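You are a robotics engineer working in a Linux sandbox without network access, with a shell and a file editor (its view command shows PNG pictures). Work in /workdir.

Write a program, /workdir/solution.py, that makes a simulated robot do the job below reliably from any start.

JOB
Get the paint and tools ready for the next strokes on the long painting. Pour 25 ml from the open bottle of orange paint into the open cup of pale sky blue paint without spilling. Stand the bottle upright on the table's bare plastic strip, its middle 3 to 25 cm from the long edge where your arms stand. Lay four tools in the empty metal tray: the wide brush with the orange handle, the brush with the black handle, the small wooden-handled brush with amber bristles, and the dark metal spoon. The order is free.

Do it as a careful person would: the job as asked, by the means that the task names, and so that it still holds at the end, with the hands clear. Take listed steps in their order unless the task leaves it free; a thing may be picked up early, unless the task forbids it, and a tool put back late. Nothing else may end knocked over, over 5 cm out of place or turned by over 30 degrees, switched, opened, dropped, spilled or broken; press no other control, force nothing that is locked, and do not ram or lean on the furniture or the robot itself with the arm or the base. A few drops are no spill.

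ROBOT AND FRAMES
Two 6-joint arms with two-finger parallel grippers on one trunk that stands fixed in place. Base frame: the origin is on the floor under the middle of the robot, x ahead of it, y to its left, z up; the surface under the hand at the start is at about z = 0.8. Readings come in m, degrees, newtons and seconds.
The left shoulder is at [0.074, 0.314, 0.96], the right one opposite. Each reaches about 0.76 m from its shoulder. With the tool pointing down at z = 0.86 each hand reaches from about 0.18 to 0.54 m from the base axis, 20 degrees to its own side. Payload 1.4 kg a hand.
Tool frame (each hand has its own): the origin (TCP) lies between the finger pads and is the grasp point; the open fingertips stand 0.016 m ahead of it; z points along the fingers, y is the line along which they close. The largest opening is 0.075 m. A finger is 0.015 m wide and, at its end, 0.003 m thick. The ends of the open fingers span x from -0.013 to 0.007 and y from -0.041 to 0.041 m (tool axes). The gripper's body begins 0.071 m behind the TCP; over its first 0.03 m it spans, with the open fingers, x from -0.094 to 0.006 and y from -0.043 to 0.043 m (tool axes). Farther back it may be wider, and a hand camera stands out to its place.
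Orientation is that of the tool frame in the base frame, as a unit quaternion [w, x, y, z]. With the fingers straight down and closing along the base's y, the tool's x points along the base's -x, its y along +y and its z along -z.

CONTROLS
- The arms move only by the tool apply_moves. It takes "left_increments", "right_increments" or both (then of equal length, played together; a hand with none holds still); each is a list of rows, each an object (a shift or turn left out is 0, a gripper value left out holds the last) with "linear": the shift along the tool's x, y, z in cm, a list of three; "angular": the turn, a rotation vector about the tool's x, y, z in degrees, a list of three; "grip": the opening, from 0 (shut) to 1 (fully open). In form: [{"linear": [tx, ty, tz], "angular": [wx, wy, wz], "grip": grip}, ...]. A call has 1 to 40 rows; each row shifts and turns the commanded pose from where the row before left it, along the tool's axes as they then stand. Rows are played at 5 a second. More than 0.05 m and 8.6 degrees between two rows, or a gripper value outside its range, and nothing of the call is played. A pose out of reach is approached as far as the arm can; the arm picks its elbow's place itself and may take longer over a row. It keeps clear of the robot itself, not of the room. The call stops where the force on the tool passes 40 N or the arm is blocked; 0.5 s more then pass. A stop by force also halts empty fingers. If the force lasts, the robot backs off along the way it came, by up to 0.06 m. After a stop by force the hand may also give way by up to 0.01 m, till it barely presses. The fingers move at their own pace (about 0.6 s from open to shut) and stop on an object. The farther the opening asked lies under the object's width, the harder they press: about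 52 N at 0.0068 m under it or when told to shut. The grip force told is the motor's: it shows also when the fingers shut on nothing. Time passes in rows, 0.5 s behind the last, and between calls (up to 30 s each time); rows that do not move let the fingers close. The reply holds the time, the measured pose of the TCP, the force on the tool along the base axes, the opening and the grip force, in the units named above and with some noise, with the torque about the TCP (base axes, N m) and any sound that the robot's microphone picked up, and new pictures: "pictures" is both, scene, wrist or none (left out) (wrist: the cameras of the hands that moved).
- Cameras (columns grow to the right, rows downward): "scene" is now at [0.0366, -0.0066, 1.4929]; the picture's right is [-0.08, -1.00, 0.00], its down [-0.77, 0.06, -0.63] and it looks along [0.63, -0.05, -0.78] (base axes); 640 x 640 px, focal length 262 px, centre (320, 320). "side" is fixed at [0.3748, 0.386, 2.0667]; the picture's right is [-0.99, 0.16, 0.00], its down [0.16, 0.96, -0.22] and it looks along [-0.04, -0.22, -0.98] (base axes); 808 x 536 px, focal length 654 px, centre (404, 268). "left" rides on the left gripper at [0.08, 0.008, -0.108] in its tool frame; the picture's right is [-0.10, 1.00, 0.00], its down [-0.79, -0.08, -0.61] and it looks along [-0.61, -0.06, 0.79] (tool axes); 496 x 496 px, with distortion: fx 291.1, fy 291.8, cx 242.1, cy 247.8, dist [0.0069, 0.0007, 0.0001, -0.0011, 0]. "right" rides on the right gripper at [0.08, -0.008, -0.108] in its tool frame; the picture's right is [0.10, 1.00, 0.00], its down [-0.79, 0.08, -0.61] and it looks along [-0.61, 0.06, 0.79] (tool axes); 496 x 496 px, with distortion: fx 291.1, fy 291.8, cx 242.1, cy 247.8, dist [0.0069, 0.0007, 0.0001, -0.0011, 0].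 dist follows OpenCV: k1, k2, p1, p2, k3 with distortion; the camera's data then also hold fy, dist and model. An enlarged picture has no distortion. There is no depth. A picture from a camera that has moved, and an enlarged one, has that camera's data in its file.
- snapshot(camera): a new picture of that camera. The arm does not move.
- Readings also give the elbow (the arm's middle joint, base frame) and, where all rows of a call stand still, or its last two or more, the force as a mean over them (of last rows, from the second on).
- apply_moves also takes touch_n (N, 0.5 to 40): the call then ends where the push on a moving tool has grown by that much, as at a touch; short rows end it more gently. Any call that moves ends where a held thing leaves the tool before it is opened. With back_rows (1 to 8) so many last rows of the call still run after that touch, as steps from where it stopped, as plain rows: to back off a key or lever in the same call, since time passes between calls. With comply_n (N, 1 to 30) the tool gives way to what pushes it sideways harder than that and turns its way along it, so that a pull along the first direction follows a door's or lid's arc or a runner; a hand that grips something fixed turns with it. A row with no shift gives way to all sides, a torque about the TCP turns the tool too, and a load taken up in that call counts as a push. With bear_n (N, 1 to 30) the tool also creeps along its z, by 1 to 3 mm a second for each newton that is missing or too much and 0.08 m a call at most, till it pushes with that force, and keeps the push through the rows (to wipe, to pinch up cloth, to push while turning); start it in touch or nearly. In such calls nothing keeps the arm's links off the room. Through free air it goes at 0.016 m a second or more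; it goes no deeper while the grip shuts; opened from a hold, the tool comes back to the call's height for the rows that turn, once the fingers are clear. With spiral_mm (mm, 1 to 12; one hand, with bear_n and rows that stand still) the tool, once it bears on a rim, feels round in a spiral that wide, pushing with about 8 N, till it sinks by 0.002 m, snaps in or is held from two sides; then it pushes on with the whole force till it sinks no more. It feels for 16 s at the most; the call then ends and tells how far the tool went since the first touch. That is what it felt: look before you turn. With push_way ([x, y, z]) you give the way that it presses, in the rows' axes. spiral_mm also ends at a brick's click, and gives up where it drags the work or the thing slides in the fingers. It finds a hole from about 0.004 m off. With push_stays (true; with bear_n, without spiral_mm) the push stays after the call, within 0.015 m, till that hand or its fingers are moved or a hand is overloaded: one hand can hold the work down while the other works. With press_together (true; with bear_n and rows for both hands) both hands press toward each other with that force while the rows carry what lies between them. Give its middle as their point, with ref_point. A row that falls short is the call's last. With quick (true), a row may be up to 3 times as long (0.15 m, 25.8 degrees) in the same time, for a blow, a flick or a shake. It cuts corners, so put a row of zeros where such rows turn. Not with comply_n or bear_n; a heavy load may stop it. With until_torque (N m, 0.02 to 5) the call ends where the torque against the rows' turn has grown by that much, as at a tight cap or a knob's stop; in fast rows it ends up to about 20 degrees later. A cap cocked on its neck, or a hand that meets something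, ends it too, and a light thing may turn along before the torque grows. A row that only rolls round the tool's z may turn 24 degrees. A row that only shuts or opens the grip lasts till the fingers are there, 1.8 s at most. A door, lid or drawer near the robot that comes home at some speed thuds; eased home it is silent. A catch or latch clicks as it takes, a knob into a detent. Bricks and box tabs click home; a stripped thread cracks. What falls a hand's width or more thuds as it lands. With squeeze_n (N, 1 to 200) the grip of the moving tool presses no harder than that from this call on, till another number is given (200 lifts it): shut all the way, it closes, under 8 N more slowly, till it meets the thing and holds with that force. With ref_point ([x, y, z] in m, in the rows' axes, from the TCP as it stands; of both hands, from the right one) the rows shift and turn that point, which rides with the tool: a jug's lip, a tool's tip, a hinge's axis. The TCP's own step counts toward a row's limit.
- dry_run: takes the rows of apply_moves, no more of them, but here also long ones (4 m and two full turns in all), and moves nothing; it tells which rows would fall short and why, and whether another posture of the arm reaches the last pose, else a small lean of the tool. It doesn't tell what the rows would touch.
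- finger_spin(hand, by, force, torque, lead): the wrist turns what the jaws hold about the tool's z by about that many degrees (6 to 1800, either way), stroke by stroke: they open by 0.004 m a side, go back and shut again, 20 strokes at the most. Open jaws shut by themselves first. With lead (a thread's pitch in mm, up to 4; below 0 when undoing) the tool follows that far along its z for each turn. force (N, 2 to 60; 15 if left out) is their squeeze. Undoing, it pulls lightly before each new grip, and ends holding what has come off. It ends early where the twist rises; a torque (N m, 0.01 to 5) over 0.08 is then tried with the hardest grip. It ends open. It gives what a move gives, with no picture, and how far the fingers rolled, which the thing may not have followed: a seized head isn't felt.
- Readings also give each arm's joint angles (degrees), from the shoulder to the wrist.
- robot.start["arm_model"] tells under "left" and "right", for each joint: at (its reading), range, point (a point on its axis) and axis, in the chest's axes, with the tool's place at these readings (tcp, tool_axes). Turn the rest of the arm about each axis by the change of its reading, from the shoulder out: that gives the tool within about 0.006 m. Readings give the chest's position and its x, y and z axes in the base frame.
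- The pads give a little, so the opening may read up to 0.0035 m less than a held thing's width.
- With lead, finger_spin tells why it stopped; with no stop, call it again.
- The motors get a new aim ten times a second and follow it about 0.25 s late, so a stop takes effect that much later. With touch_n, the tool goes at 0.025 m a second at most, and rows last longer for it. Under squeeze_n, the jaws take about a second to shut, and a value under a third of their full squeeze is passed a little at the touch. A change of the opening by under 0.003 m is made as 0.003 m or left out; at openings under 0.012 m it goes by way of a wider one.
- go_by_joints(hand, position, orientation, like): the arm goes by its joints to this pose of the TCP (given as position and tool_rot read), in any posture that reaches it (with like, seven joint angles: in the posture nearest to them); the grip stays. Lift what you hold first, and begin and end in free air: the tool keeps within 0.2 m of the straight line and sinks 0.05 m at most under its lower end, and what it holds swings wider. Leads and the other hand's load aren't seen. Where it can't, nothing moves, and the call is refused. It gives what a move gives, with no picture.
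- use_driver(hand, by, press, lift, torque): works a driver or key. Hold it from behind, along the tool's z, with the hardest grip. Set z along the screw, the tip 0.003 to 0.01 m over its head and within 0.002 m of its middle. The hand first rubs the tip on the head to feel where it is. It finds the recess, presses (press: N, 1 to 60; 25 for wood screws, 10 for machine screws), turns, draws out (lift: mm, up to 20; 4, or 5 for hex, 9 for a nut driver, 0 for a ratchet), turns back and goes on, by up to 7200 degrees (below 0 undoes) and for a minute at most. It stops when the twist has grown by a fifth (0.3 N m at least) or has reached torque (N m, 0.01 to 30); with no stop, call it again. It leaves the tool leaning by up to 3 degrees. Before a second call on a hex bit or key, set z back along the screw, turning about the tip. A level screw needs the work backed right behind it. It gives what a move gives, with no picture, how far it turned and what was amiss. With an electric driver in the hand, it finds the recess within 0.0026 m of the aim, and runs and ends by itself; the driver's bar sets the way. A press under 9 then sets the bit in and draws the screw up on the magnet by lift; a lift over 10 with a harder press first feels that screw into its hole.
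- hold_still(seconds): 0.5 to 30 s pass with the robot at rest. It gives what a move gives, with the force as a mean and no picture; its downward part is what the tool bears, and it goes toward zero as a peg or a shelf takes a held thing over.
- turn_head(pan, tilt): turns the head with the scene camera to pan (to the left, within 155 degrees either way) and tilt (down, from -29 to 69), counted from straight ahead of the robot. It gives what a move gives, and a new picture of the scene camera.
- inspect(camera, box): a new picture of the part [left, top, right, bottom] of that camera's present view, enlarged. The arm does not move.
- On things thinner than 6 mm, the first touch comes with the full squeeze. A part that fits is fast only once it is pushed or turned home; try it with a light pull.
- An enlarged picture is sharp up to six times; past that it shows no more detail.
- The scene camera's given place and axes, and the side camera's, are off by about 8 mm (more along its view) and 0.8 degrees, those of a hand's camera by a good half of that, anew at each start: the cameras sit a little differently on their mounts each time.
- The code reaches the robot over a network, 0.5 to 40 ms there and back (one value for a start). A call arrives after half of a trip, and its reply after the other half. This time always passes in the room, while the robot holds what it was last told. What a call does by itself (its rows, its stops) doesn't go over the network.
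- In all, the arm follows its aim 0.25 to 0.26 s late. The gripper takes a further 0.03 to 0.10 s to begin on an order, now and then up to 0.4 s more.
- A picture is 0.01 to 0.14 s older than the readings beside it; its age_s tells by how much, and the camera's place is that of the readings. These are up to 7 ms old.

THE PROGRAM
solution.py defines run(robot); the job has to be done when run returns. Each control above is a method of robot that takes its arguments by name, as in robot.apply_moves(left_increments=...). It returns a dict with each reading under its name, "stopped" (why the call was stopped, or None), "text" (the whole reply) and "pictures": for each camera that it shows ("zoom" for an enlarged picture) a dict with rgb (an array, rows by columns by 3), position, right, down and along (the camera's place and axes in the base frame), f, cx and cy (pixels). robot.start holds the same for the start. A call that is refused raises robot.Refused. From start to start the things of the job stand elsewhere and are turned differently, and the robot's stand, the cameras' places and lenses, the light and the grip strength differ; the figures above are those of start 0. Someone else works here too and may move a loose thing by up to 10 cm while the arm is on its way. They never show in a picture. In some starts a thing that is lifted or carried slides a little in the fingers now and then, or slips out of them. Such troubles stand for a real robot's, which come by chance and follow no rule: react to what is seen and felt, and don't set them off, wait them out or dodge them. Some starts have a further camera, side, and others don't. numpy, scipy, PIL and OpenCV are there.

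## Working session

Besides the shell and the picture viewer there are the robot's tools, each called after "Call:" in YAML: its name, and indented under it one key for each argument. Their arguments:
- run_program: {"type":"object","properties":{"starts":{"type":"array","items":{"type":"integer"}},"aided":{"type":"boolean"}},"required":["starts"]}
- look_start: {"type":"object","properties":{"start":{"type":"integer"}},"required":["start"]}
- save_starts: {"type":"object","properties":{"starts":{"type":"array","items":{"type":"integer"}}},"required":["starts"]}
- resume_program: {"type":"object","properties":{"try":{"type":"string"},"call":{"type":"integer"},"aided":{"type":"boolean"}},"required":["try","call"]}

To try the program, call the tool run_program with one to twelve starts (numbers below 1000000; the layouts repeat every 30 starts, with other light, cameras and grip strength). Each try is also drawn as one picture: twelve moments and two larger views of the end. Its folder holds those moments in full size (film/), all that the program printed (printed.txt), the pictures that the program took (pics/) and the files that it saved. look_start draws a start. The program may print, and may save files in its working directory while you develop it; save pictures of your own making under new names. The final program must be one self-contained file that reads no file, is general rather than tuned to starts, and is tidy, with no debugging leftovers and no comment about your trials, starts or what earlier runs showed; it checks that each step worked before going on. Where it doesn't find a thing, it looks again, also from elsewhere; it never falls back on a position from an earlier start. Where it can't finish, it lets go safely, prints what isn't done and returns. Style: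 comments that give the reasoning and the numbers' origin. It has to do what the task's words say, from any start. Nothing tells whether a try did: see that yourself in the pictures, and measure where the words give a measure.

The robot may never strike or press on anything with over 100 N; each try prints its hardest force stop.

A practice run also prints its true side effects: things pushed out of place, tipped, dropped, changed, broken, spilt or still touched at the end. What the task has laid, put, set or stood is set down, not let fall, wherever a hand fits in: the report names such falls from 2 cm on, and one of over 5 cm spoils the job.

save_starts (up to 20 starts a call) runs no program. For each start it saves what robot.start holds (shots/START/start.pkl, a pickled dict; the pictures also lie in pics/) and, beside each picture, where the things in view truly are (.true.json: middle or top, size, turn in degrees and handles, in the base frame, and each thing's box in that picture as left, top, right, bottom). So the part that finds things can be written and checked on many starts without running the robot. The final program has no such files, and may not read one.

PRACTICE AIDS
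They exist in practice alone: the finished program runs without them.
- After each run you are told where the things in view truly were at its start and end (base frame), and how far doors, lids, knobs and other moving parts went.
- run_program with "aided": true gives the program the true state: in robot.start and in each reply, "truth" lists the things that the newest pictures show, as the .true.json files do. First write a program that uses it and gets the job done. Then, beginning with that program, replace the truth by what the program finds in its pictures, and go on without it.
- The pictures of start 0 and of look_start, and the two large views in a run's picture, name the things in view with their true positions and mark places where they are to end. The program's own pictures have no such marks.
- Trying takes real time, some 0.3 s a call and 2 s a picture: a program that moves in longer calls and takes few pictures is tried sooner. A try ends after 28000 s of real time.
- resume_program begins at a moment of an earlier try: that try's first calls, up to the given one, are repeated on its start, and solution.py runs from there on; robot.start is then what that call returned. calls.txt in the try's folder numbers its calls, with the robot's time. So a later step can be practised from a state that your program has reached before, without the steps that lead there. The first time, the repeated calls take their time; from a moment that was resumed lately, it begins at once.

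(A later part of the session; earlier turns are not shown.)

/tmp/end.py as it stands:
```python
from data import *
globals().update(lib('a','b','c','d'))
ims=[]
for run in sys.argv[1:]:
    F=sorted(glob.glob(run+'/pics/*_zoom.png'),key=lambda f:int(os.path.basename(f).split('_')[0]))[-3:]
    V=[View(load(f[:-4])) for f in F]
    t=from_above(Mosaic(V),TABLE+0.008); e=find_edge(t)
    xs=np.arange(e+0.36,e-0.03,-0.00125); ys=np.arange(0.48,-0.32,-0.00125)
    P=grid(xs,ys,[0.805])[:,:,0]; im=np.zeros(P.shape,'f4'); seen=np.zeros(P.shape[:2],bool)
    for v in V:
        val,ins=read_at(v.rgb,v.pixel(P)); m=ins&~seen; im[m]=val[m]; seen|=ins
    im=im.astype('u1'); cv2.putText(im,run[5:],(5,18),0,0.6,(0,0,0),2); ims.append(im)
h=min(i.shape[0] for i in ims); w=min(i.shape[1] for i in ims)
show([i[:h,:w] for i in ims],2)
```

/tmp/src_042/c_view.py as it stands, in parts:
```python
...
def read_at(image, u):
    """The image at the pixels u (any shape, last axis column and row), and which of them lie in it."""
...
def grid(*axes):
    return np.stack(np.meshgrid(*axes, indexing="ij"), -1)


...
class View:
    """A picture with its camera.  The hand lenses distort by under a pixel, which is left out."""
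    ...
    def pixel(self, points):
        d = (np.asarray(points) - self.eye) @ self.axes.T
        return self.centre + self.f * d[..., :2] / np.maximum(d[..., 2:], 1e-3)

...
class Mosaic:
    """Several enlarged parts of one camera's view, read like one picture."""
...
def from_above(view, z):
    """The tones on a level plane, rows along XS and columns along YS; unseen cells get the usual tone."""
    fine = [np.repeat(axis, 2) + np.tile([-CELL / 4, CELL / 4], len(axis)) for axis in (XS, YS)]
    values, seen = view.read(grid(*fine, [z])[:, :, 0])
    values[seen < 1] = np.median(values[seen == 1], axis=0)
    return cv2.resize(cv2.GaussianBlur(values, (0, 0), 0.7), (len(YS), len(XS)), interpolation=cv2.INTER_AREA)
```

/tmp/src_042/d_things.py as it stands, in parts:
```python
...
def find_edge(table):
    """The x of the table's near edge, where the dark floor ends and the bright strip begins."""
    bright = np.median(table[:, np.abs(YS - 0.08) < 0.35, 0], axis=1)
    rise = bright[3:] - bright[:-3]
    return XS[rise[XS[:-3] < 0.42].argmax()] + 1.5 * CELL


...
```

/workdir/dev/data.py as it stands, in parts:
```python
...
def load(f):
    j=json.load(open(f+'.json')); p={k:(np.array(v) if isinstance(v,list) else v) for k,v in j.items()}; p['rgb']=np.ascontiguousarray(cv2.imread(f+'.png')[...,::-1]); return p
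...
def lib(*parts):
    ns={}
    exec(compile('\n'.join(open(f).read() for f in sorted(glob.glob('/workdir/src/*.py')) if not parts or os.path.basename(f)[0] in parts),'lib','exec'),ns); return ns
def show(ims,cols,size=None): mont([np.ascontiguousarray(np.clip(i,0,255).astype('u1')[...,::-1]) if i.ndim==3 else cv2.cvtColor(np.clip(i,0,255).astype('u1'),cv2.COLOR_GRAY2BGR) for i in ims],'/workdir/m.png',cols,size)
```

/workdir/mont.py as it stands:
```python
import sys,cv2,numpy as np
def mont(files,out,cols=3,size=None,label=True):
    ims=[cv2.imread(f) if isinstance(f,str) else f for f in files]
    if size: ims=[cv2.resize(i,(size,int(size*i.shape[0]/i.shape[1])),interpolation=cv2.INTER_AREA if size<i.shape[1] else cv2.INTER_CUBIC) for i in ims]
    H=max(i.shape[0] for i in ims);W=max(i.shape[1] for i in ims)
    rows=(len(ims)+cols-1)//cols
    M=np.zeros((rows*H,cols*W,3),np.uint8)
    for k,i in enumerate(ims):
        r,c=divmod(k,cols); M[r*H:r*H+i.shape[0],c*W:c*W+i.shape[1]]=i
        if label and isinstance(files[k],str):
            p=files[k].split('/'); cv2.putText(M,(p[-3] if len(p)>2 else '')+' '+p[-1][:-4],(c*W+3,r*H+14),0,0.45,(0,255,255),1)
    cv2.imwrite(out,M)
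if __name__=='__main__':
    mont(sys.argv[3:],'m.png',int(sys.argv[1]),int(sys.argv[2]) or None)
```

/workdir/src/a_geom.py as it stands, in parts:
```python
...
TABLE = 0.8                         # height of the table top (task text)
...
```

View /workdir/m.png

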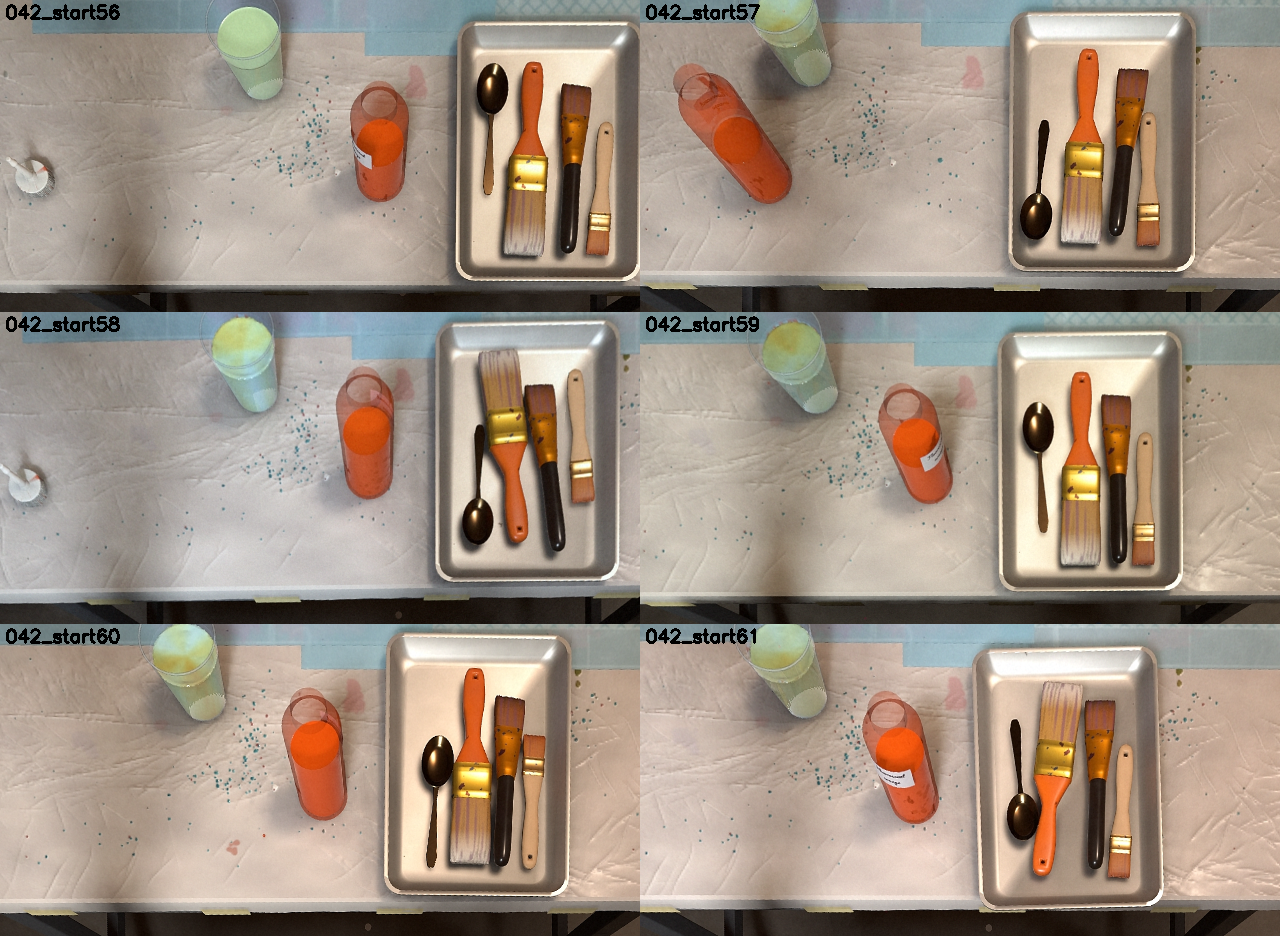

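```bash
cd /workdir && cat > /tmp/ba.py <<'E'
from data import *
globals().update(lib('a','b','c','d'))
ims=[]
for run in sys.argv[1:]:
  A=sorted(glob.glob(run+'/pics/*_zoom.png'),key=lambda f:int(os.path.basename(f).split('_')[0]))
  for F in (A[:3],A[-3:]):
    V=[View(load(f[:-4])) for f in F]
    t=from_above(Mosaic(V),TABLE+0.008); e=find_edge(t)
    xs=np.arange(e+0.32,e-0.01,-0.0009); ys=np.arange(0.53,-0.045,-0.0009)
    P=grid(xs,ys,[0.805])[:,:,0]; im=np.zeros(P.shape,'f4'); seen=np.zeros(P.shape[:2],bool)
    for v in V:
        val,ins=read_at(v.rgb,v.pixel(P)); m=ins&~seen; im[m]=val[m]; seen|=ins
    im=im.astype('u1'); cv2.putText(im,run[5:],(5,18),0,0.6,(0,0,0),2); ims.append(im)
h=min(i.shape[0] for i in ims); w=min(i.shape[1] for i in ims)
show([i[:h,:w] for i in ims],2)
E
./py /tmp/ba.py runs/042_start58 runs/042_start60
```

```text
(no output)
```

View /workdir/m.png

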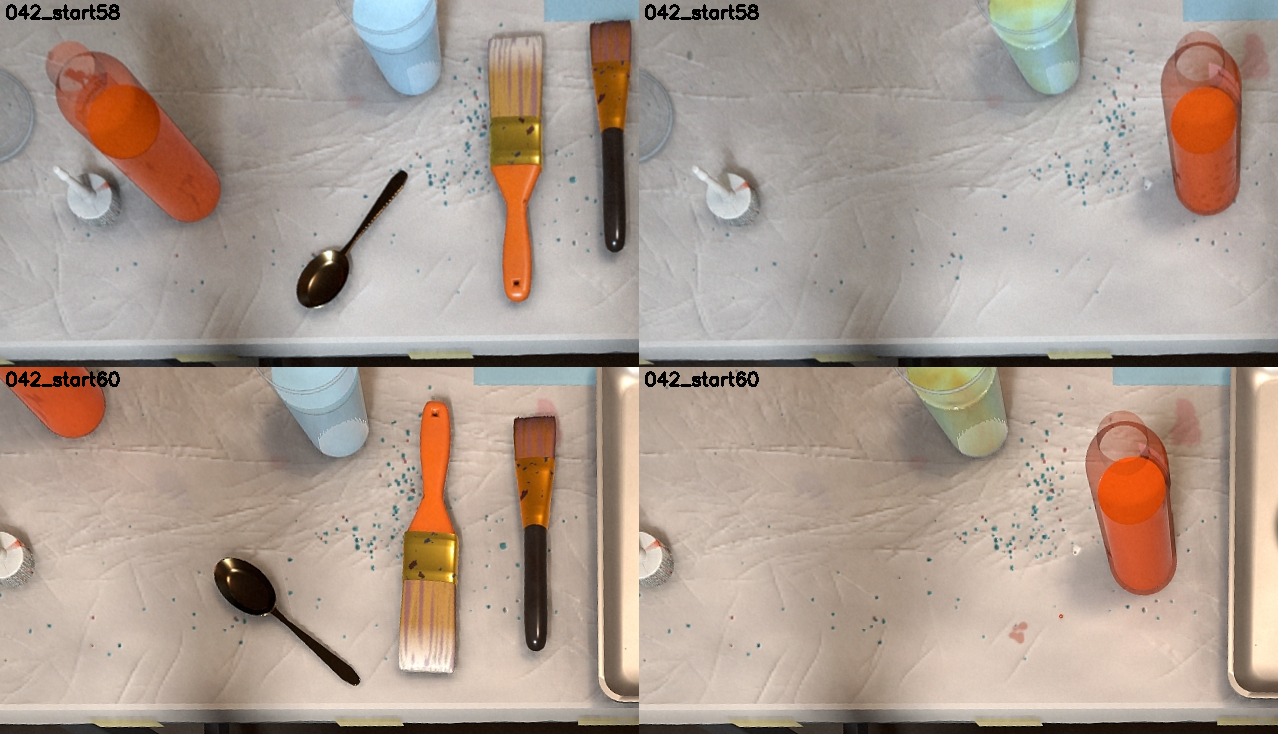

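```bash
cd /workdir && cat > /tmp/m1.py <<'E'
from data import *
globals().update(lib('a','b','c','d'))
run='runs/042_start60'
A=sorted(glob.glob(run+'/pics/*_zoom.png'),key=lambda f:int(os.path.basename(f).split('_')[0]))
V=[View(load(f[:-4])) for f in A[:3]]; e=find_edge(from_above(Mosaic(V),TABLE+0.008))
c=np.array([e+0.088,0.17,0.805]); ims=[]
for f in A:
    v=View(load(f[:-4]))
    if v.eye[2]<1.3: continue
    P=grid(c[0]-np.arange(-0.05,0.05,0.0005),c[1]-np.arange(-0.06,0.06,0.0005),[0.805])[:,:,0]
    val,ins=read_at(v.rgb,v.pixel(P))
    if ins.mean()>0.9:
        im=np.ascontiguousarray(val); cv2.putText(im,os.path.basename(f)[:3],(5,18),0,0.6,(0,0,0),2); ims.append(im)
show(ims,5)
E
./py /tmp/m1.py; ls runs/042_start60/film
```

```text
00_0s.png
01_12s.png
02_41s.png
03_58s.png
04_83s.png
05_105s.png
06_131s.png
07_164s.png
08_200s.png
09_242s.png
10_304s.png
11_341s.png
```

View /workdir/m.png

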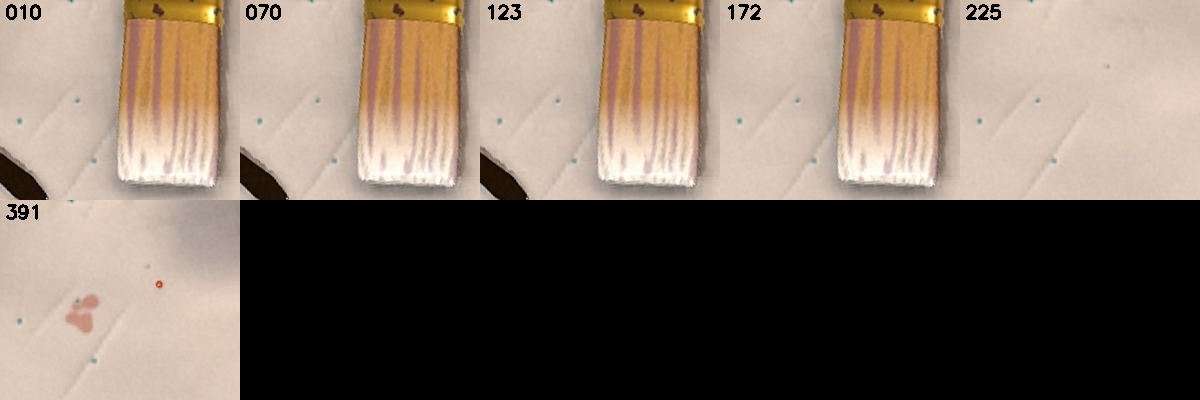

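Call:
run_program:
  starts: [62,63,64,65,66,67,68,69,70,71,72,73]

```text
start 62: the program ran to its end; ended at 378 s after 395 calls; force stops 0; side effects: none; picture: runs/043_start62/film.png
truly, at the start (base frame, m): orange squeeze bottle middle [0.534, 0.381, 0.879], turned 37.0 degrees; sky blue paint cup middle [0.52, 0.26, 0.847], turned -90.0 degrees; bare front strip top [0.41, 0.131, 0.8], turned -90.0 degrees; wide orange brush middle [0.421, 0.165, 0.809], turned 0.0 degrees; metal drip tray middle [0.425, -0.08, 0.811], turned 0.0 degrees; black mop brush middle [0.421, 0.086, 0.81], turned 0.0 degrees; small amber brush middle [0.387, -0.347, 0.804], turned 90.0 degrees; old spoon middle [0.379, 0.305, 0.803], turned -116.0 degrees; orange nozzle tip middle [0.4, 0.55, 0.851], turned -90.0 degrees; orange nozzle cap middle [0.4, 0.55, 0.826], turned -90.0 degrees; sky blue cup lid middle [0.48, 0.65, 0.803], turned -90.0 degrees; canvas riser middle [0.73, -0.142, 0.83], turned -76.0 degrees; aqua cup lid middle [0.673, 0.663, 0.886], turned 10.0 degrees; aqua paint cup middle [0.673, 0.663, 0.843], turned 10.0 degrees
truly, at the end (base frame, m): orange squeeze bottle middle [0.4, 0.431, 0.879], turned 89.0 degrees; sky blue paint cup middle [0.52, 0.26, 0.847], turned -90.0 degrees; bare front strip top [0.41, 0.131, 0.8], turned -90.0 degrees; wide orange brush middle [0.425, -0.06, 0.813], turned 15.0 degrees; metal drip tray middle [0.425, -0.079, 0.811], turned 0.0 degrees; black mop brush middle [0.434, -0.107, 0.814], turned 8.0 degrees; small amber brush middle [0.396, -0.144, 0.808], turned -3.0 degrees; old spoon middle [0.377, -0.025, 0.807], turned 2.0 degrees; orange nozzle tip middle [0.4, 0.55, 0.851],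 turned -90.0 degrees; orange nozzle cap middle [0.4, 0.55, 0.826], turned -90.0 degrees; sky blue cup lid middle [0.48, 0.65, 0.803], turned -90.0 degrees
truly, parts that move: teal nozzle tip turns from 0 (shut) to 130 (open) degrees: -0 at the start, -0 to -0 on the way, -0 at the end
Poured 24.1 ml.

start 63: the program ran to its end; ended at 367 s after 392 calls; force stops 0; side effects: none; picture: runs/043_start63/film.png
truly, at the start (base frame, m): orange squeeze bottle middle [0.525, 0.261, 0.879], turned 120.0 degrees; sky blue paint cup middle [0.52, 0.16, 0.847], turned -90.0 degrees; bare front strip top [0.41, 0.031, 0.8], turned -90.0 degrees; wide orange brush middle [0.421, 0.065, 0.809], turned 0.0 degrees; metal drip tray middle [0.419, -0.167, 0.811], turned 176.0 degrees; black mop brush middle [0.372, 0.006, 0.81], turned -2.0 degrees; small amber brush middle [0.478, -0.437, 0.804], turned 92.0 degrees; old spoon middle [0.305, 0.185, 0.803], turned 84.0 degrees; orange nozzle cap middle [0.4, 0.45, 0.826], turned -90.0 degrees; sky blue cup lid middle [0.48, 0.55, 0.803], turned -90.0 degrees; canvas riser middle [0.726, 0.324, 0.83], turned -90.0 degrees; canvas riser middle [0.73, -0.242, 0.83], turned -76.0 degrees; viridian cup lid middle [0.719, 0.482, 0.898], turned -50.0 degrees; viridian paint cup middle [0.719, 0.481, 0.849], turned -50.0 degrees; aqua cup lid middle [0.673, 0.563, 0.886], turned 10.0 degrees; aqua paint cup middle [0.673, 0.563, 0.843], turned 10.0 degrees
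truly, at the end (base frame, m): orange squeeze bottle middle [0.399, 0.034, 0.879], turned 94.0 degrees; sky blue paint cup middle [0.52, 0.16, 0.847], turned -90.0 degrees; bare front strip top [0.41, 0.031, 0.8], turned -90.0 degrees; wide orange brush middle [0.434, -0.141, 0.813], turned -6.0 degrees; metal drip tray middle [0.422, -0.167, 0.811], turned 176.0 degrees; black mop brush middle [0.398, -0.192, 0.814], turned -7.0 degrees; small amber brush middle [0.373, -0.244, 0.808], turned 173.0 degrees; old spoon middle [0.407, -0.087, 0.807], turned -6.0 degrees; orange nozzle cap middle [0.4, 0.45, 0.826], turned -90.0 degrees; sky blue cup lid middle [0.48, 0.55, 0.803], turned -90.0 degrees
truly, parts that move: spray trigger turns from 0 (shut) to 20 (open) degrees: -0 at the start, -0 to -0 on the way, -0 at the end; teal nozzle tip turns from 0 (shut) to 130 (open) degrees: -0 at the start, -0 to -0 on the way, -0 at the end
the small brush needs a second look
Poured 24.7 ml.

start 64: the program ran to its end; ended at 427 s after 412 calls; force stops 0; side effects: none; picture: runs/043_start64/film.png
truly, at the start (base frame, m): orange squeeze bottle middle [0.456, 0.234, 0.879], turned -157.0 degrees; sky blue paint cup middle [0.557, 0.179, 0.847], turned -84.0 degrees; bare front strip top [0.46, 0.031, 0.8], turned -90.0 degrees; wide orange brush middle [0.471, 0.065, 0.809], turned 0.0 degrees; metal drip tray middle [0.475, -0.18, 0.811], turned 0.0 degrees; black mop brush middle [0.471, -0.014, 0.81], turned 0.0 degrees; small amber brush middle [0.491, -0.389, 0.804], turned -37.0 degrees; old spoon middle [0.349, 0.239, 0.803], turned 77.0 degrees; orange nozzle cap middle [0.45, 0.45, 0.826], turned -90.0 degrees; sky blue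 cup lid middle [0.53, 0.55, 0.803], turned -90.0 degrees; canvas riser middle [0.78, -0.242, 0.83], turned -76.0 degrees
truly, at the end (base frame, m): orange squeeze bottle middle [0.444, 0.026, 0.879], turned 176.0 degrees; sky blue paint cup middle [0.557, 0.179, 0.847], turned -84.0 degrees; bare front strip top [0.46, 0.031, 0.8], turned -90.0 degrees; wide orange brush middle [0.483, -0.149, 0.813], turned 0.0 degrees; metal drip tray middle [0.475, -0.176, 0.811], turned 0.0 degrees; black mop brush middle [0.47, -0.203, 0.814], turned 1.0 degrees; small amber brush middle [0.442, -0.249, 0.808], turned 0.0 degrees; old spoon middle [0.448, -0.098, 0.807], turned -179.0 degrees; orange nozzle cap middle [0.45, 0.45, 0.826], turned -90.0 degrees; sky blue cup lid middle [0.53, 0.55, 0.803], turned -90.0 degrees
truly, parts that move: spray trigger turns from 0 (shut) to 20 (open) degrees: -0 at the start, -0 to -0 on the way, -0 at the end; teal nozzle tip turns from 0 (shut) to 130 (open) degrees: -0 at the start, -0 to -0 on the way, -0 at the end
the wide brush needs a second look
the black brush needs a second look
the small brush needs a second look
Poured 25.0 ml.

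start 65: the program ran to its end; ended at 357 s after 388 calls; force stops 0; side effects: none; picture: runs/043_start65/film.png
truly, at the start (base frame, m): orange squeeze bottle middle [0.485, 0.421, 0.879], turned -39.0 degrees; sky blue paint cup middle [0.52, 0.26, 0.847], turned -90.0 degrees; bare front strip top [0.41, 0.131, 0.8], turned -90.0 degrees; wide orange brush middle [0.421, 0.165, 0.809], turned 0.0 degrees; metal drip tray middle [0.416, -0.069, 0.811], turned -4.0 degrees; black mop brush middle [0.421, 0.086, 0.81], turned 0.0 degrees; small amber brush middle [0.455, -0.274, 0.804], turned 30.0 degrees; old spoon middle [0.374, 0.371, 0.803], turned 74.0 degrees; orange nozzle tip middle [0.4, 0.55, 0.851], turned -90.0 degrees; orange nozzle cap middle [0.4, 0.55, 0.826], turned -90.0 degrees; sky blue cup lid middle [0.48, 0.65, 0.803], turned -90.0 degrees; canvas riser middle [0.73, -0.142, 0.83], turned -76.0 degrees; aqua cup lid middle [0.673, 0.663, 0.886], turned 10.0 degrees; aqua paint cup middle [0.673, 0.663, 0.843], turned 10.0 degrees
truly, at the end (base frame, m): orange squeeze bottle middle [0.392, 0.417, 0.879], turned -42.0 degrees; sky blue paint cup middle [0.52, 0.26, 0.847], turned -90.0 degrees; bare front strip top [0.41, 0.131, 0.8], turned -90.0 degrees; wide orange brush middle [0.421, -0.052, 0.813], turned -6.0 degrees; metal drip tray middle [0.417, -0.076, 0.811], turned -4.0 degrees; black mop brush middle [0.402, -0.106, 0.814], turned -7.0 degrees; small amber brush middle [0.381, -0.145, 0.808], turned -7.0 degrees; old spoon middle [0.378, 0.005, 0.807], turned -7.0 degrees; orange nozzle tip middle [0.4, 0.55, 0.851], turned -90.0 degrees; orange nozzle cap middle [0.4, 0.55, 0.826], turned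 -90.0 degrees; sky blue cup lid middle [0.48, 0.65, 0.803], turned -90.0 degrees
truly, parts that move: spray trigger turns from 0 (shut) to 20 (open) degrees: -0 at the start, -0 to -0 on the way, -0 at the end; teal nozzle tip turns from 0 (shut) to 130 (open) degrees: -0 at the start, -0 to -0 on the way, -0 at the end
Poured 25.7 ml.

start 66: the program ran to its end; ended at 403 s after 424 calls; force stops 0; side effects: none; picture: runs/043_start66/film.png
truly, at the start (base frame, m): orange squeeze bottle middle [0.514, 0.345, 0.879], turned -155.0 degrees; sky blue paint cup middle [0.48, 0.243, 0.847], turned 83.0 degrees; bare front strip top [0.41, 0.031, 0.8], turned -90.0 degrees; wide orange brush middle [0.42, 0.072, 0.809], turned -11.0 degrees; metal drip tray middle [0.425, -0.18, 0.811], turned 0.0 degrees; black mop brush middle [0.421, -0.014, 0.81], turned 0.0 degrees; small amber brush middle [0.356, -0.345, 0.804], turned -158.0 degrees; old spoon middle [0.339, 0.211, 0.803], turned -101.0 degrees; orange nozzle tip middle [0.4, 0.45, 0.851], turned -90.0 degrees; orange nozzle cap middle [0.4, 0.45, 0.826], turned -90.0 degrees; sky blue cup lid middle [0.48, 0.55, 0.803], turned -90.0 degrees; canvas riser middle [0.73, -0.242, 0.83], turned -76.0 degrees; canvas riser middle [0.726, 0.324, 0.83], turned -90.0 degrees
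truly, at the end (base frame, m): orange squeeze bottle middle [0.403, 0.031, 0.879], turned 178.0 degrees; sky blue paint cup middle [0.48, 0.243, 0.847], turned 84.0 degrees; bare front strip top [0.41, 0.031, 0.8], turned -90.0 degrees; wide orange brush middle [0.436, -0.143, 0.813], turned 1.0 degrees; metal drip tray middle [0.425, -0.179, 0.811], turned 0.0 degrees; black mop brush middle [0.42, -0.2, 0.814], turned 0.0 degrees; small amber brush middle [0.382, -0.251, 0.808], turned -180.0 degrees; old spoon middle [0.391, -0.103, 0.807], turned -1.0 degrees; orange nozzle cap middle [0.4, 0.45, 0.826], turned -90.0 degrees; sky blue cup lid middle [0.48, 0.55, 0.803], turned -90.0 degrees
truly, parts that move: teal nozzle tip turns from 0 (shut) to 130 (open) degrees: -0 at the start, -0 to -0 on the way, -0 at the end
the wide brush needs a second look
the black brush needs a second look
Poured 25.8 ml.

start 67: the program ran to its end; ended at 355 s after 397 calls; force stops 0; side effects: none; picture: runs/043_start67/film.png
truly, at the start (base frame, m): orange squeeze bottle middle [0.503, 0.414, 0.879], turned 155.0 degrees; sky blue paint cup middle [0.53, 0.211, 0.847], turned -123.0 degrees; bare front strip top [0.41, 0.081, 0.8], turned -90.0 degrees; wide orange brush middle [0.392, 0.111, 0.809], turned 178.0 degrees; metal drip tray middle [0.386, -0.167, 0.811], turned -1.0 degrees; black mop brush middle [0.421, 0.036, 0.81], turned 0.0 degrees; small amber brush middle [0.455, -0.39, 0.804], turned 35.0 degrees; old spoon middle [0.355, 0.249, 0.803], turned 54.0 degrees; orange nozzle tip middle [0.4, 0.5, 0.851], turned -90.0 degrees; orange nozzle cap middle [0.4, 0.5, 0.826], turned -90.0 degrees; sky blue cup lid middle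 [0.48, 0.6, 0.803], turned -90.0 degrees; canvas riser middle [0.73, -0.192, 0.83], turned -76.0 degrees; aqua cup lid middle [0.673, 0.613, 0.886], turned 10.0 degrees; aqua paint cup middle [0.673, 0.613, 0.843], turned 10.0 degrees; viridian cup lid middle [0.719, 0.532, 0.898], turned -50.0 degrees; viridian paint cup middle [0.719, 0.531, 0.849], turned -50.0 degrees
truly, at the end (base frame, m): orange squeeze bottle middle [0.413, 0.363, 0.879], turned 154.0 degrees; sky blue paint cup middle [0.53, 0.211, 0.847], turned -123.0 degrees; bare front strip top [0.41, 0.081, 0.8], turned -90.0 degrees; wide orange brush middle [0.384, -0.152, 0.813], turned 174.0 degrees; metal drip tray middle [0.386, -0.162, 0.811], turned -1.0 degrees; black mop brush middle [0.393, -0.194, 0.814], turned 1.0 degrees; small amber brush middle [0.349, -0.232, 0.808], turned 2.0 degrees; old spoon middle [0.437, -0.102, 0.807], turned 1.0 degrees; orange nozzle cap middle [0.4, 0.5, 0.826], turned -90.0 degrees; sky blue cup lid middle [0.48, 0.6, 0.803], turned -90.0 degrees
truly, parts that move: spray trigger turns from 0 (shut) to 20 (open) degrees: -0 at the start, -0 to -0 on the way, -0 at the end; teal nozzle tip turns from 0 (shut) to 130 (open) degrees: -0 at the start, -0 to -0 on the way, -0 at the end
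Poured 25.7 ml.

start 68: the program ran to its end; ended at 385 s after 396 calls; force stops 0; side effects: none; picture: runs/043_start68/film.png
truly, at the start (base frame, m): orange squeeze bottle middle [0.415, 0.385, 0.879], turned 165.0 degrees; sky blue paint cup middle [0.482, 0.217, 0.847], turned 94.0 degrees; bare front strip top [0.41, 0.081, 0.8], turned -90.0 degrees; wide orange brush middle [0.421, 0.115, 0.809], turned 0.0 degrees; metal drip tray middle [0.409, -0.148, 0.811], turned 165.0 degrees; black mop brush middle [0.421, 0.036, 0.81], turned 0.0 degrees; small amber brush middle [0.5, -0.385, 0.804], turned -119.0 degrees; old spoon middle [0.36, 0.241, 0.803], turned -114.0 degrees; orange nozzle cap middle [0.4, 0.5, 0.826], turned -90.0 degrees; sky blue cup lid middle [0.48, 0.6, 0.803], turned -90.0 degrees; canvas riser middle [0.73, -0.192, 0.83], turned -76.0 degrees; aqua cup lid middle [0.673, 0.613, 0.886], turned 10.0 degrees; aqua paint cup middle [0.673, 0.613, 0.843], turned 10.0 degrees; viridian cup lid middle [0.719, 0.532, 0.898], turned -50.0 degrees; viridian paint cup middle [0.719, 0.531, 0.849], turned -50.0 degrees
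truly, at the end (base frame, m): orange squeeze bottle middle [0.4, 0.077, 0.879], turned 87.0 degrees; sky blue paint cup middle [0.482, 0.217, 0.847], turned 94.0 degrees; bare front strip top [0.41, 0.081, 0.8], turned -90.0 degrees; wide orange brush middle [0.417, -0.138, 0.813], turned -16.0 degrees; metal drip tray middle [0.41, -0.147, 0.811], turned 164.0 degrees; black mop brush middle [0.394, -0.173, 0.814], turned -18.0 degrees; small amber brush middle [0.36, -0.193, 0.808], turned 162.0 degrees; old spoon middle [0.385, -0.082, 0.807], turned 166.0 degrees; orange nozzle cap middle [0.4, 0.5, 0.826], turned -90.0 degrees; sky blue cup lid middle [0.48, 0.6, 0.803], turned -90.0 degrees
truly, parts that move: spray trigger turns from 0 (shut) to 20 (open) degrees: -0 at the start, -0 to -0 on the way, -0 at the end; teal nozzle tip turns from 0 (shut) to 130 (open) degrees: -0 at the start, -0 to -0 on the way, -0 at the end
the wide brush needs a second look
Poured 24.9 ml.

start 69: the program ran to its end; ended at 340 s after 367 calls; force stops 0; side effects: none; picture: runs/043_start69/film.png
truly, at the start (base frame, m): orange squeeze bottle middle [0.486, 0.438, 0.879], turned 3.0 degrees; sky blue paint cup middle [0.454, 0.211, 0.847], turned 47.0 degrees; bare front strip top [0.36, 0.081, 0.8], turned -90.0 degrees; wide orange brush middle [0.371, 0.115, 0.809], turned 0.0 degrees; metal drip tray middle [0.375, -0.13, 0.811], turned 0.0 degrees; black mop brush middle [0.351, 0.035, 0.81], turned 173.0 degrees; small amber brush middle [0.347, -0.314, 0.804], turned -153.0 degrees; old spoon middle [0.3, 0.274, 0.803], turned -176.0 degrees; orange nozzle cap middle [0.35, 0.5, 0.826], turned -90.0 degrees; sky blue cup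 lid middle [0.43, 0.6, 0.803], turned -90.0 degrees; canvas riser middle [0.68, -0.192, 0.83], turned -76.0 degrees; aqua cup lid middle [0.623, 0.613, 0.886], turned 10.0 degrees; aqua paint cup middle [0.623, 0.613, 0.843], turned 10.0 degrees; viridian cup lid middle [0.669, 0.532, 0.898], turned -50.0 degrees; viridian paint cup middle [0.669, 0.531, 0.849], turned -50.0 degrees; mint paint bottle middle [0.697, 0.626, 0.881], turned -70.0 degrees
truly, at the end (base frame, m): orange squeeze bottle middle [0.358, 0.067, 0.879], turned -51.0 degrees; sky blue paint cup middle [0.454, 0.211, 0.847], turned 47.0 degrees; bare front strip top [0.36, 0.081, 0.8], turned -90.0 degrees; wide orange brush middle [0.379, -0.11, 0.813], turned 1.0 degrees; metal drip tray middle [0.375, -0.129, 0.811], turned 0.0 degrees; black mop brush middle [0.35, -0.162, 0.814], turned -178.0 degrees; small amber brush middle [0.391, -0.195, 0.808], turned -179.0 degrees; old spoon middle [0.332, -0.076, 0.811], turned 180.0 degrees; orange nozzle cap middle [0.35, 0.5, 0.826], turned -90.0 degrees; sky blue cup lid middle [0.43, 0.6, 0.803], turned -90.0 degrees
truly, parts that move: mint flip top turns from 0 (shut) to 130 (open) degrees: -0 at the start, -0 to -0 on the way, -0 at the end; spray trigger turns from 0 (shut) to 20 (open) degrees: -0 at the start, -0 to -0 on the way, -0 at the end; teal nozzle tip turns from 0 (shut) to 130 (open) degrees: -0 at the start, -0 to -0 on the way, -0 at the end
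Poured 24.1 ml.

start 70: the program ran to its end; ended at 352 s after 374 calls; force stops 0; side effects: none; picture: runs/043_start70/film.png
truly, at the start (base frame, m): orange squeeze bottle middle [0.535, 0.343, 0.879], turned 76.0 degrees; sky blue paint cup middle [0.514, 0.222, 0.847], turned 21.0 degrees; bare front strip top [0.46, 0.081, 0.8], turned -90.0 degrees; wide orange brush middle [0.471, 0.115, 0.809], turned 0.0 degrees; metal drip tray middle [0.475, -0.13, 0.811], turned 0.0 degrees; black mop brush middle [0.471, 0.036, 0.81], turned 0.0 degrees; small amber brush middle [0.416, -0.377, 0.804], turned 151.0 degrees; old spoon middle [0.412, 0.315, 0.803], turned 104.0 degrees; orange nozzle tip middle [0.45, 0.5, 0.851], turned -90.0 degrees; orange nozzle cap middle [0.45, 0.5, 0.826], turned -90.0 degrees; sky blue cup lid middle [0.53, 0.6, 0.803], turned -90.0 degrees; canvas riser middle [0.78, -0.192, 0.83], turned -76.0 degrees; aqua cup lid middle [0.723, 0.613, 0.886], turned 10.0 degrees; aqua paint cup middle [0.723, 0.613, 0.843], turned 10.0 degrees
truly, at the end (base frame, m): orange squeeze bottle middle [0.447, 0.077, 0.879], turned 62.0 degrees; sky blue paint cup middle [0.514, 0.222, 0.847], turned 21.0 degrees; bare front strip top [0.46, 0.081, 0.8], turned -90.0 degrees; wide orange brush middle [0.484, -0.122, 0.814], turned 0.0 degrees; metal drip tray middle [0.475, -0.132, 0.811], turned 0.0 degrees; black mop brush middle [0.473, -0.166, 0.814], turned -12.0 degrees; small amber brush middle [0.436, -0.201, 0.808], turned 177.0 degrees; old spoon middle [0.435, -0.076, 0.807], turned 175.0 degrees; orange nozzle cap middle [0.45, 0.5, 0.826], turned -90.0 degrees; sky blue cup lid middle [0.53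, 0.6, 0.803], turned -90.0 degrees
truly, parts that move: teal nozzle tip turns from 0 (shut) to 130 (open) degrees: -0 at the start, -0 to -0 on the way, -0 at the end
Poured 25.8 ml.

start 71: the program ran to its end; ended at 363 s after 394 calls; force stops 0; side effects: none; picture: runs/043_start71/film.png
truly, at the start (base frame, m): orange squeeze bottle middle [0.374, 0.452, 0.879], turned 95.0 degrees; sky blue paint cup middle [0.47, 0.26, 0.847], turned -90.0 degrees; bare front strip top [0.36, 0.131, 0.8], turned -90.0 degrees; wide orange brush middle [0.371, 0.165, 0.809], turned 0.0 degrees; metal drip tray middle [0.375, -0.08, 0.811], turned 0.0 degrees; black mop brush middle [0.354, 0.083, 0.81], turned 3.0 degrees; small amber brush middle [0.431, -0.34, 0.804], turned 74.0 degrees; old spoon middle [0.306, 0.361, 0.803], turned 16.0 degrees; orange nozzle tip middle [0.35, 0.55, 0.851], turned -90.0 degrees; orange nozzle cap middle [0.35, 0.55, 0.826], turned -90.0 degrees; sky blue cup lid middle [0.43, 0.65, 0.803], turned -90.0 degrees; canvas riser middle [0.68, -0.142, 0.83], turned -76.0 degrees; aqua cup lid middle [0.623, 0.663, 0.886], turned 10.0 degrees; aqua paint cup middle [0.623, 0.663, 0.843], turned 10.0 degrees; spray trigger middle [0.806, -0.36, 0.956], turned to -0.0 degrees (shut 0.0, open 20.0); spray bottle middle [0.822, -0.332, 0.877], turned 60.0 degrees
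truly, at the end (base frame, m): orange squeeze bottle middle [0.376, 0.128, 0.879], turned 49.0 degrees; sky blue paint cup middle [0.47, 0.26, 0.847], turned -90.0 degrees; bare front strip top [0.36, 0.131, 0.8], turned -90.0 degrees; wide orange brush middle [0.375, -0.06, 0.813], turned -2.0 degrees; metal drip tray middle [0.375, -0.089, 0.811], turned 1.0 degrees; black mop brush middle [0.355, -0.117, 0.814], turned 1.0 degrees; small amber brush middle [0.334, -0.171, 0.808], turned -179.0 degrees; old spoon middle [0.371, -0.015, 0.807], turned -2.0 degrees; orange nozzle cap middle [0.35, 0.55, 0.826], turned -90.0 degrees; sky blue cup lid middle [0.43, 0.65, 0.803], turned -90.0 degrees
truly, parts that move: spray trigger turns from 0 (shut) to 20 (open) degrees: -0 at the start, -0 to -0 on the way, -0 at the end; teal nozzle tip turns from 0 (shut) to 130 (open) degrees: -0 at the start, -0 to -0 on the way, -0 at the end
Poured 23.6 ml.

start 72: the program ran to its end; ended at 413 s after 427 calls; force stops 0; side effects: none; picture: runs/043_start72/film.png
truly, at the start (base frame, m): orange squeeze bottle middle [0.376, 0.402, 0.879], turned 66.0 degrees; sky blue paint cup middle [0.47, 0.26, 0.847], turned -90.0 degrees; bare front strip top [0.36, 0.131, 0.8], turned -90.0 degrees; wide orange brush middle [0.371, 0.165, 0.809], turned 0.0 degrees; metal drip tray middle [0.375, -0.08, 0.811], turned 0.0 degrees; black mop brush middle [0.371, 0.086, 0.81], turned 0.0 degrees; small amber brush middle [0.272, -0.286, 0.804], turned -129.0 degrees; old spoon middle [0.261, 0.3, 0.803], turned 89.0 degrees; orange nozzle cap middle [0.35, 0.55, 0.826], turned -90.0 degrees; canvas riser middle [0.676, 0.424, 0.83], turned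 -90.0 degrees; canvas riser middle [0.68, -0.142, 0.83], turned -76.0 degrees; sky blue cup lid middle [0.43, 0.65, 0.803], turned -90.0 degrees; viridian cup lid middle [0.669, 0.582, 0.898], turned -50.0 degrees; viridian paint cup middle [0.669, 0.581, 0.849], turned -50.0 degrees; spray trigger middle [0.806, -0.36, 0.956], turned to -0.0 degrees (shut 0.0, open 20.0); spray bottle middle [0.822, -0.332, 0.877], turned 60.0 degrees
truly, at the end (base frame, m): orange squeeze bottle middle [0.356, 0.426, 0.879], turned 74.0 degrees; sky blue paint cup middle [0.47, 0.26, 0.847], turned -90.0 degrees; bare front strip top [0.36, 0.131, 0.8], turned -90.0 degrees; wide orange brush middle [0.379, -0.065, 0.813], turned 1.0 degrees; metal drip tray middle [0.375, -0.088, 0.811], turned 0.0 degrees; black mop brush middle [0.381, -0.118, 0.814], turned -3.0 degrees; small amber brush middle [0.34, -0.153, 0.808], turned 178.0 degrees; old spoon middle [0.352, -0.024, 0.807], turned 2.0 degrees; orange nozzle tip middle [0.35, 0.55, 0.851], turned -90.0 degrees; orange nozzle cap middle [0.35, 0.55, 0.826], turned -90.0 degrees; sky blue cup lid middle [0.43, 0.65, 0.803], turned -90.0 degrees
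truly, parts that move: spray trigger turns from 0 (shut) to 20 (open) degrees: -0 at the start, -0 to -0 on the way, -0 at the end; teal nozzle tip turns from 0 (shut) to 130 (open) degrees: -0 at the start, -0 to -0 on the way, -0 at the end
the bottle has slid down and has to be taken anew
Poured 26.6 ml.

start 73: the program ran to its end; ended at 351 s after 363 calls; force stops 0; side effects: none; picture: runs/043_start73/film.png
truly, at the start (base frame, m): orange squeeze bottle middle [0.479, 0.34, 0.879], turned -155.0 degrees; sky blue paint cup middle [0.52, 0.21, 0.847], turned -90.0 degrees; bare front strip top [0.41, 0.081, 0.8], turned -90.0 degrees; wide orange brush middle [0.429, 0.103, 0.809], turned 175.0 degrees; metal drip tray middle [0.425, -0.13, 0.811], turned 0.0 degrees; black mop brush middle [0.395, 0.024, 0.81], turned -178.0 degrees; small amber brush middle [0.461, -0.363, 0.804], turned 26.0 degrees; old spoon middle [0.347, 0.289, 0.803], turned 72.0 degrees; orange nozzle tip middle [0.4, 0.5, 0.851], turned -90.0 degrees; orange nozzle cap middle [0.4, 0.5, 0.826], turned -90.0 degrees; sky blue cup lid middle [0.48, 0.6, 0.803], turned -90.0 degrees; canvas riser middle [0.73, -0.192, 0.83], turned -76.0 degrees; aqua cup lid middle [0.673, 0.613, 0.886], turned 10.0 degrees; aqua paint cup middle [0.673, 0.613, 0.843], turned 10.0 degrees; viridian cup lid middle [0.719, 0.532, 0.898], turned -50.0 degrees; viridian paint cup middle [0.719, 0.531, 0.849], turned -50.0 degrees
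truly, at the end (base frame, m): orange squeeze bottle middle [0.395, 0.066, 0.879], turned 155.0 degrees; sky blue paint cup middle [0.52, 0.21, 0.847], turned -90.0 degrees; bare front strip top [0.41, 0.081, 0.8], turned -90.0 degrees; wide orange brush middle [0.42, -0.124, 0.813], turned 175.0 degrees; metal drip tray middle [0.427, -0.131, 0.811], turned 0.0 degrees; black mop brush middle [0.403, -0.16, 0.814], turned -179.0 degrees; small amber brush middle [0.446, -0.194, 0.808], turned 0.0 degrees; old spoon middle [0.421, -0.075, 0.807], turned 176.0 degrees; orange nozzle cap middle [0.4, 0.5, 0.826], turned -90.0 degrees; sky blue cup lid middle [0.48, 0.6, 0.803], turned -90.0 degrees
truly, parts that move: spray trigger turns from 0 (shut) to 20 (open) degrees: -0 at the start, -0 to -0 on the way, -0 at the end; teal nozzle tip turns from 0 (shut) to 130 (open) degrees: -0 at the start, -0 to -0 on the way, -0 at the end
Poured 23.8 ml.
```

```bash
cd /workdir && cmp solution.py <(cat src/*.py) && ./py /tmp/end.py runs/043_start6[2-7] && cp m.png /tmp/mA.png && ./py /tmp/end.py runs/043_start6[89] runs/043_start7*
```

```text
(no output)
```

View /tmp/mA.png

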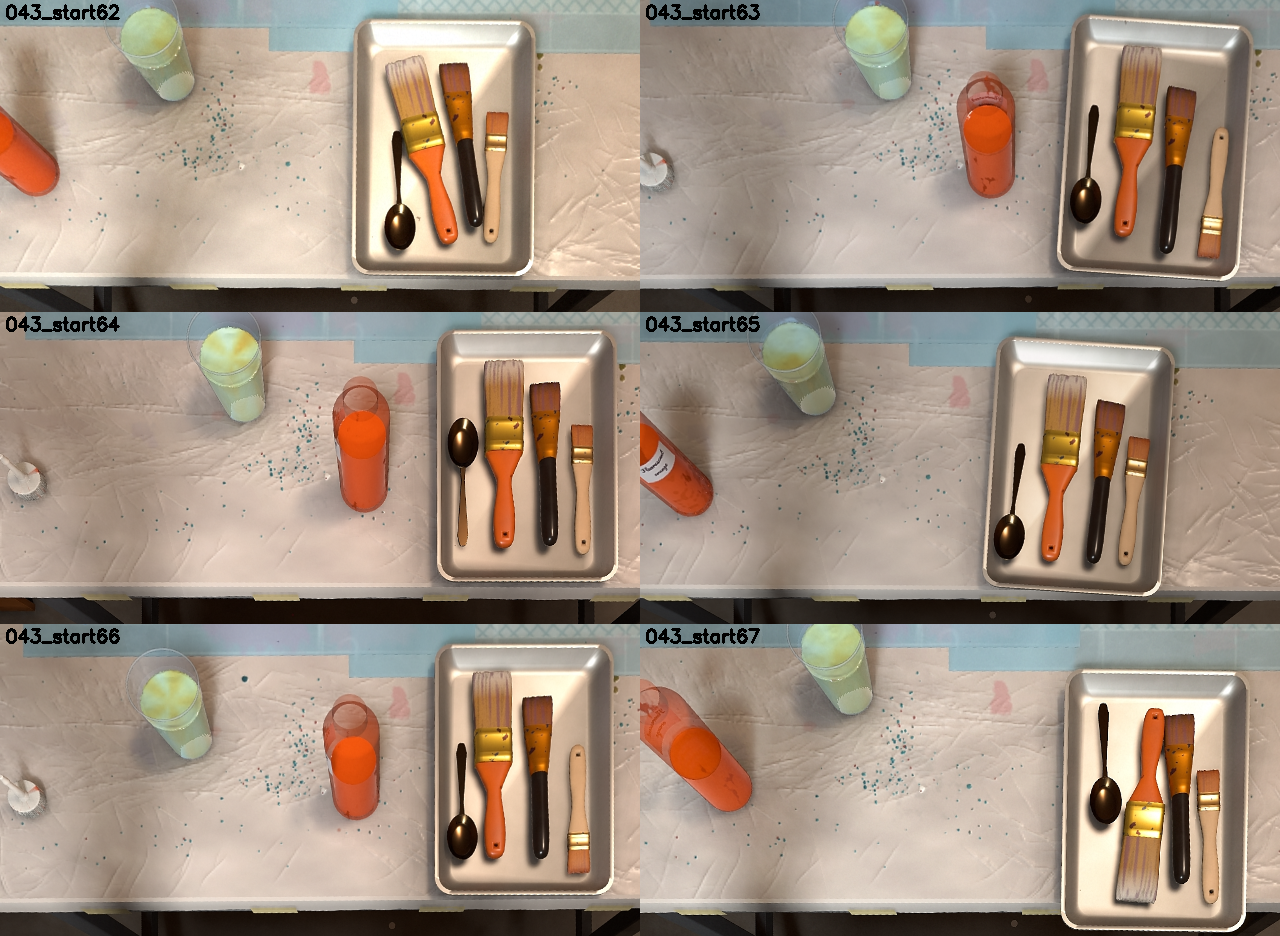

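View /workdir/m.png

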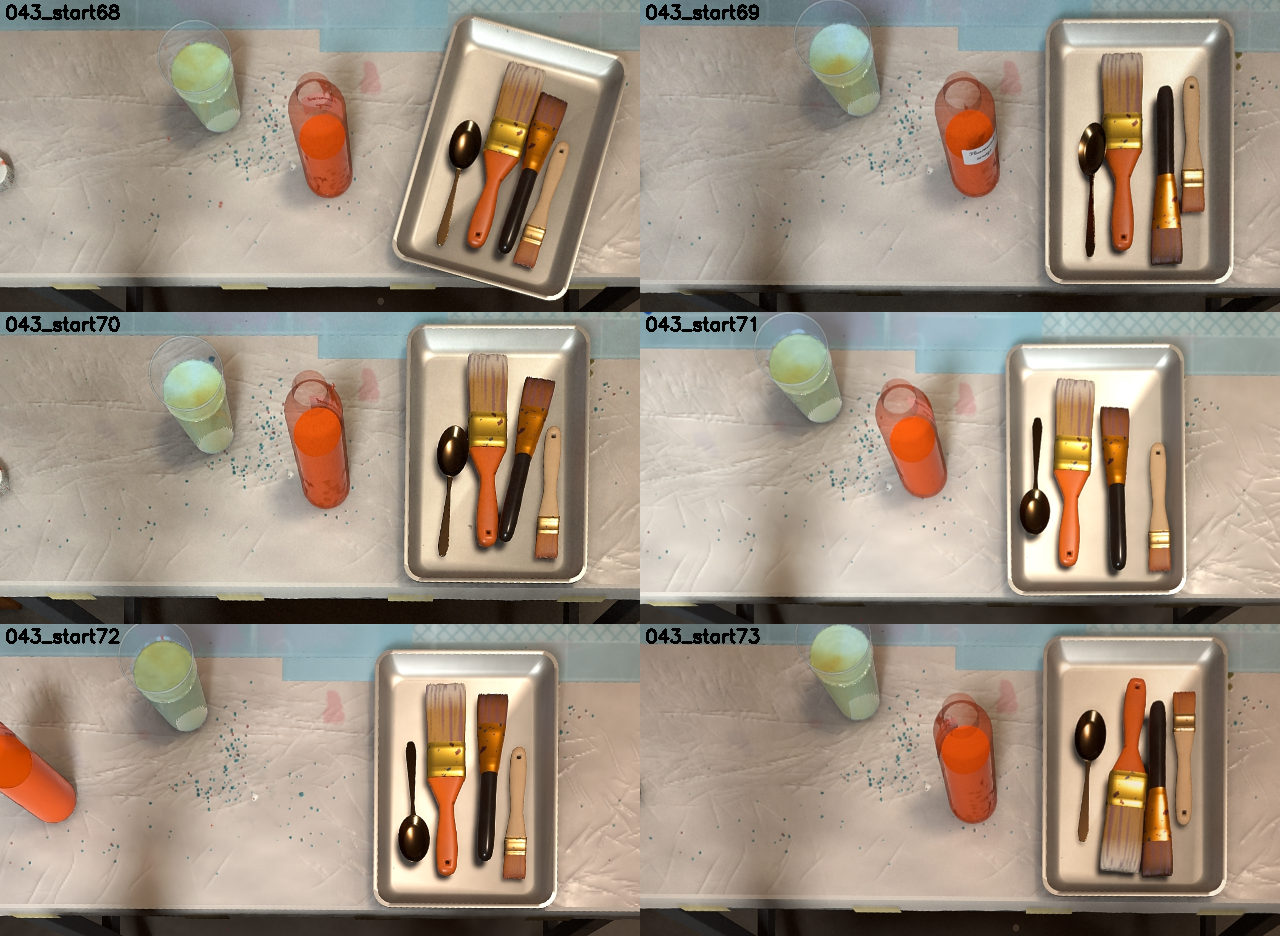

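```bash
cd /workdir && grep -n "snapshot\|turn_head\|hold_still" runs/043_start72/calls.txt | sed -n 1,45p | tr '\n' ';' ; echo; ls runs/043_start72/pics/*_left.png | xargs -n1 basename | tr '\n' ' '; ls runs/043_start72/film
```

```text
1:1 1.1 s turn_head;2:2 1.1 s snapshot;3:3 1.2 s snapshot;13:13 23.3 s snapshot;15:15 24.8 s snapshot;55:55 73.6 s snapshot;57:57 75.0 s snapshot;100:100 120.7 s snapshot;102:102 122.0 s snapshot;141:141 163.6 s snapshot;144:144 165.6 s snapshot;184:184 214.4 s snapshot;189:189 218.4 s snapshot;196:196 223.6 s snapshot;205:205 231.2 s snapshot;207:207 238.9 s snapshot;210:210 246.8 s snapshot;234:234 281.1 s snapshot;240:240 286.2 s snapshot;243:243 288.8 s snapshot;249:249 293.9 s snapshot;251:251 299.1 s snapshot;259:259 311.1 s hold_still;260:260 311.1 s snapshot;263:263 311.6 s snapshot;269:269 315.3 s snapshot;272:272 316.7 s snapshot;275:275 318.0 s snapshot;278:278 319.5 s snapshot;281:281 320.8 s snapshot;284:284 322.1 s snapshot;287:287 323.5 s snapshot;290:290 324.9 s snapshot;293:293 326.3 s snapshot;296:296 327.6 s snapshot;299:299 329.0 s snapshot;302:302 330.4 s snapshot;305:305 331.8 s snapshot;308:308 333.2 s snapshot;311:311 334.6 s snapshot;314:314 336.0 s snapshot;317:317 337.4 s snapshot;320:320 338.8 s snapshot;323:323 340.1 s snapshot;326:326 341.6 s snapshot;
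000_left.png 002_left.png 016_left.png 018_left.png 163_left.png 166_left.png 210_left.png 215_left.png 223_left.png 232_left.png 235_left.png 238_left.png 265_left.png 271_left.png 274_left.png 280_left.png 283_left.png 295_left.png 302_left.png 305_left.png 308_left.png 311_left.png 314_left.png 317_left.png 320_left.png 323_left.png 326_left.png 329_left.png 332_left.png 335_left.png 338_left.png 342_left.png 345_left.png 348_left.png 351_left.png 354_left.png 357_left.png 360_left.png 363_left.png 366_left.png 369_left.png 372_left.png 375_left.png 379_left.png 382_left.png 385_left.png 388_left.png 391_left.png 394_left.png 397_left.png 400_left.png 403_left.png 407_left.png 441_left.png 00_0s.png
01_23s.png
02_40s.png
03_74s.png
04_91s.png
05_120s.png
06_142s.png
07_183s.png
08_224s.png
09_280s.png
10_332s.png
11_413s.png
```

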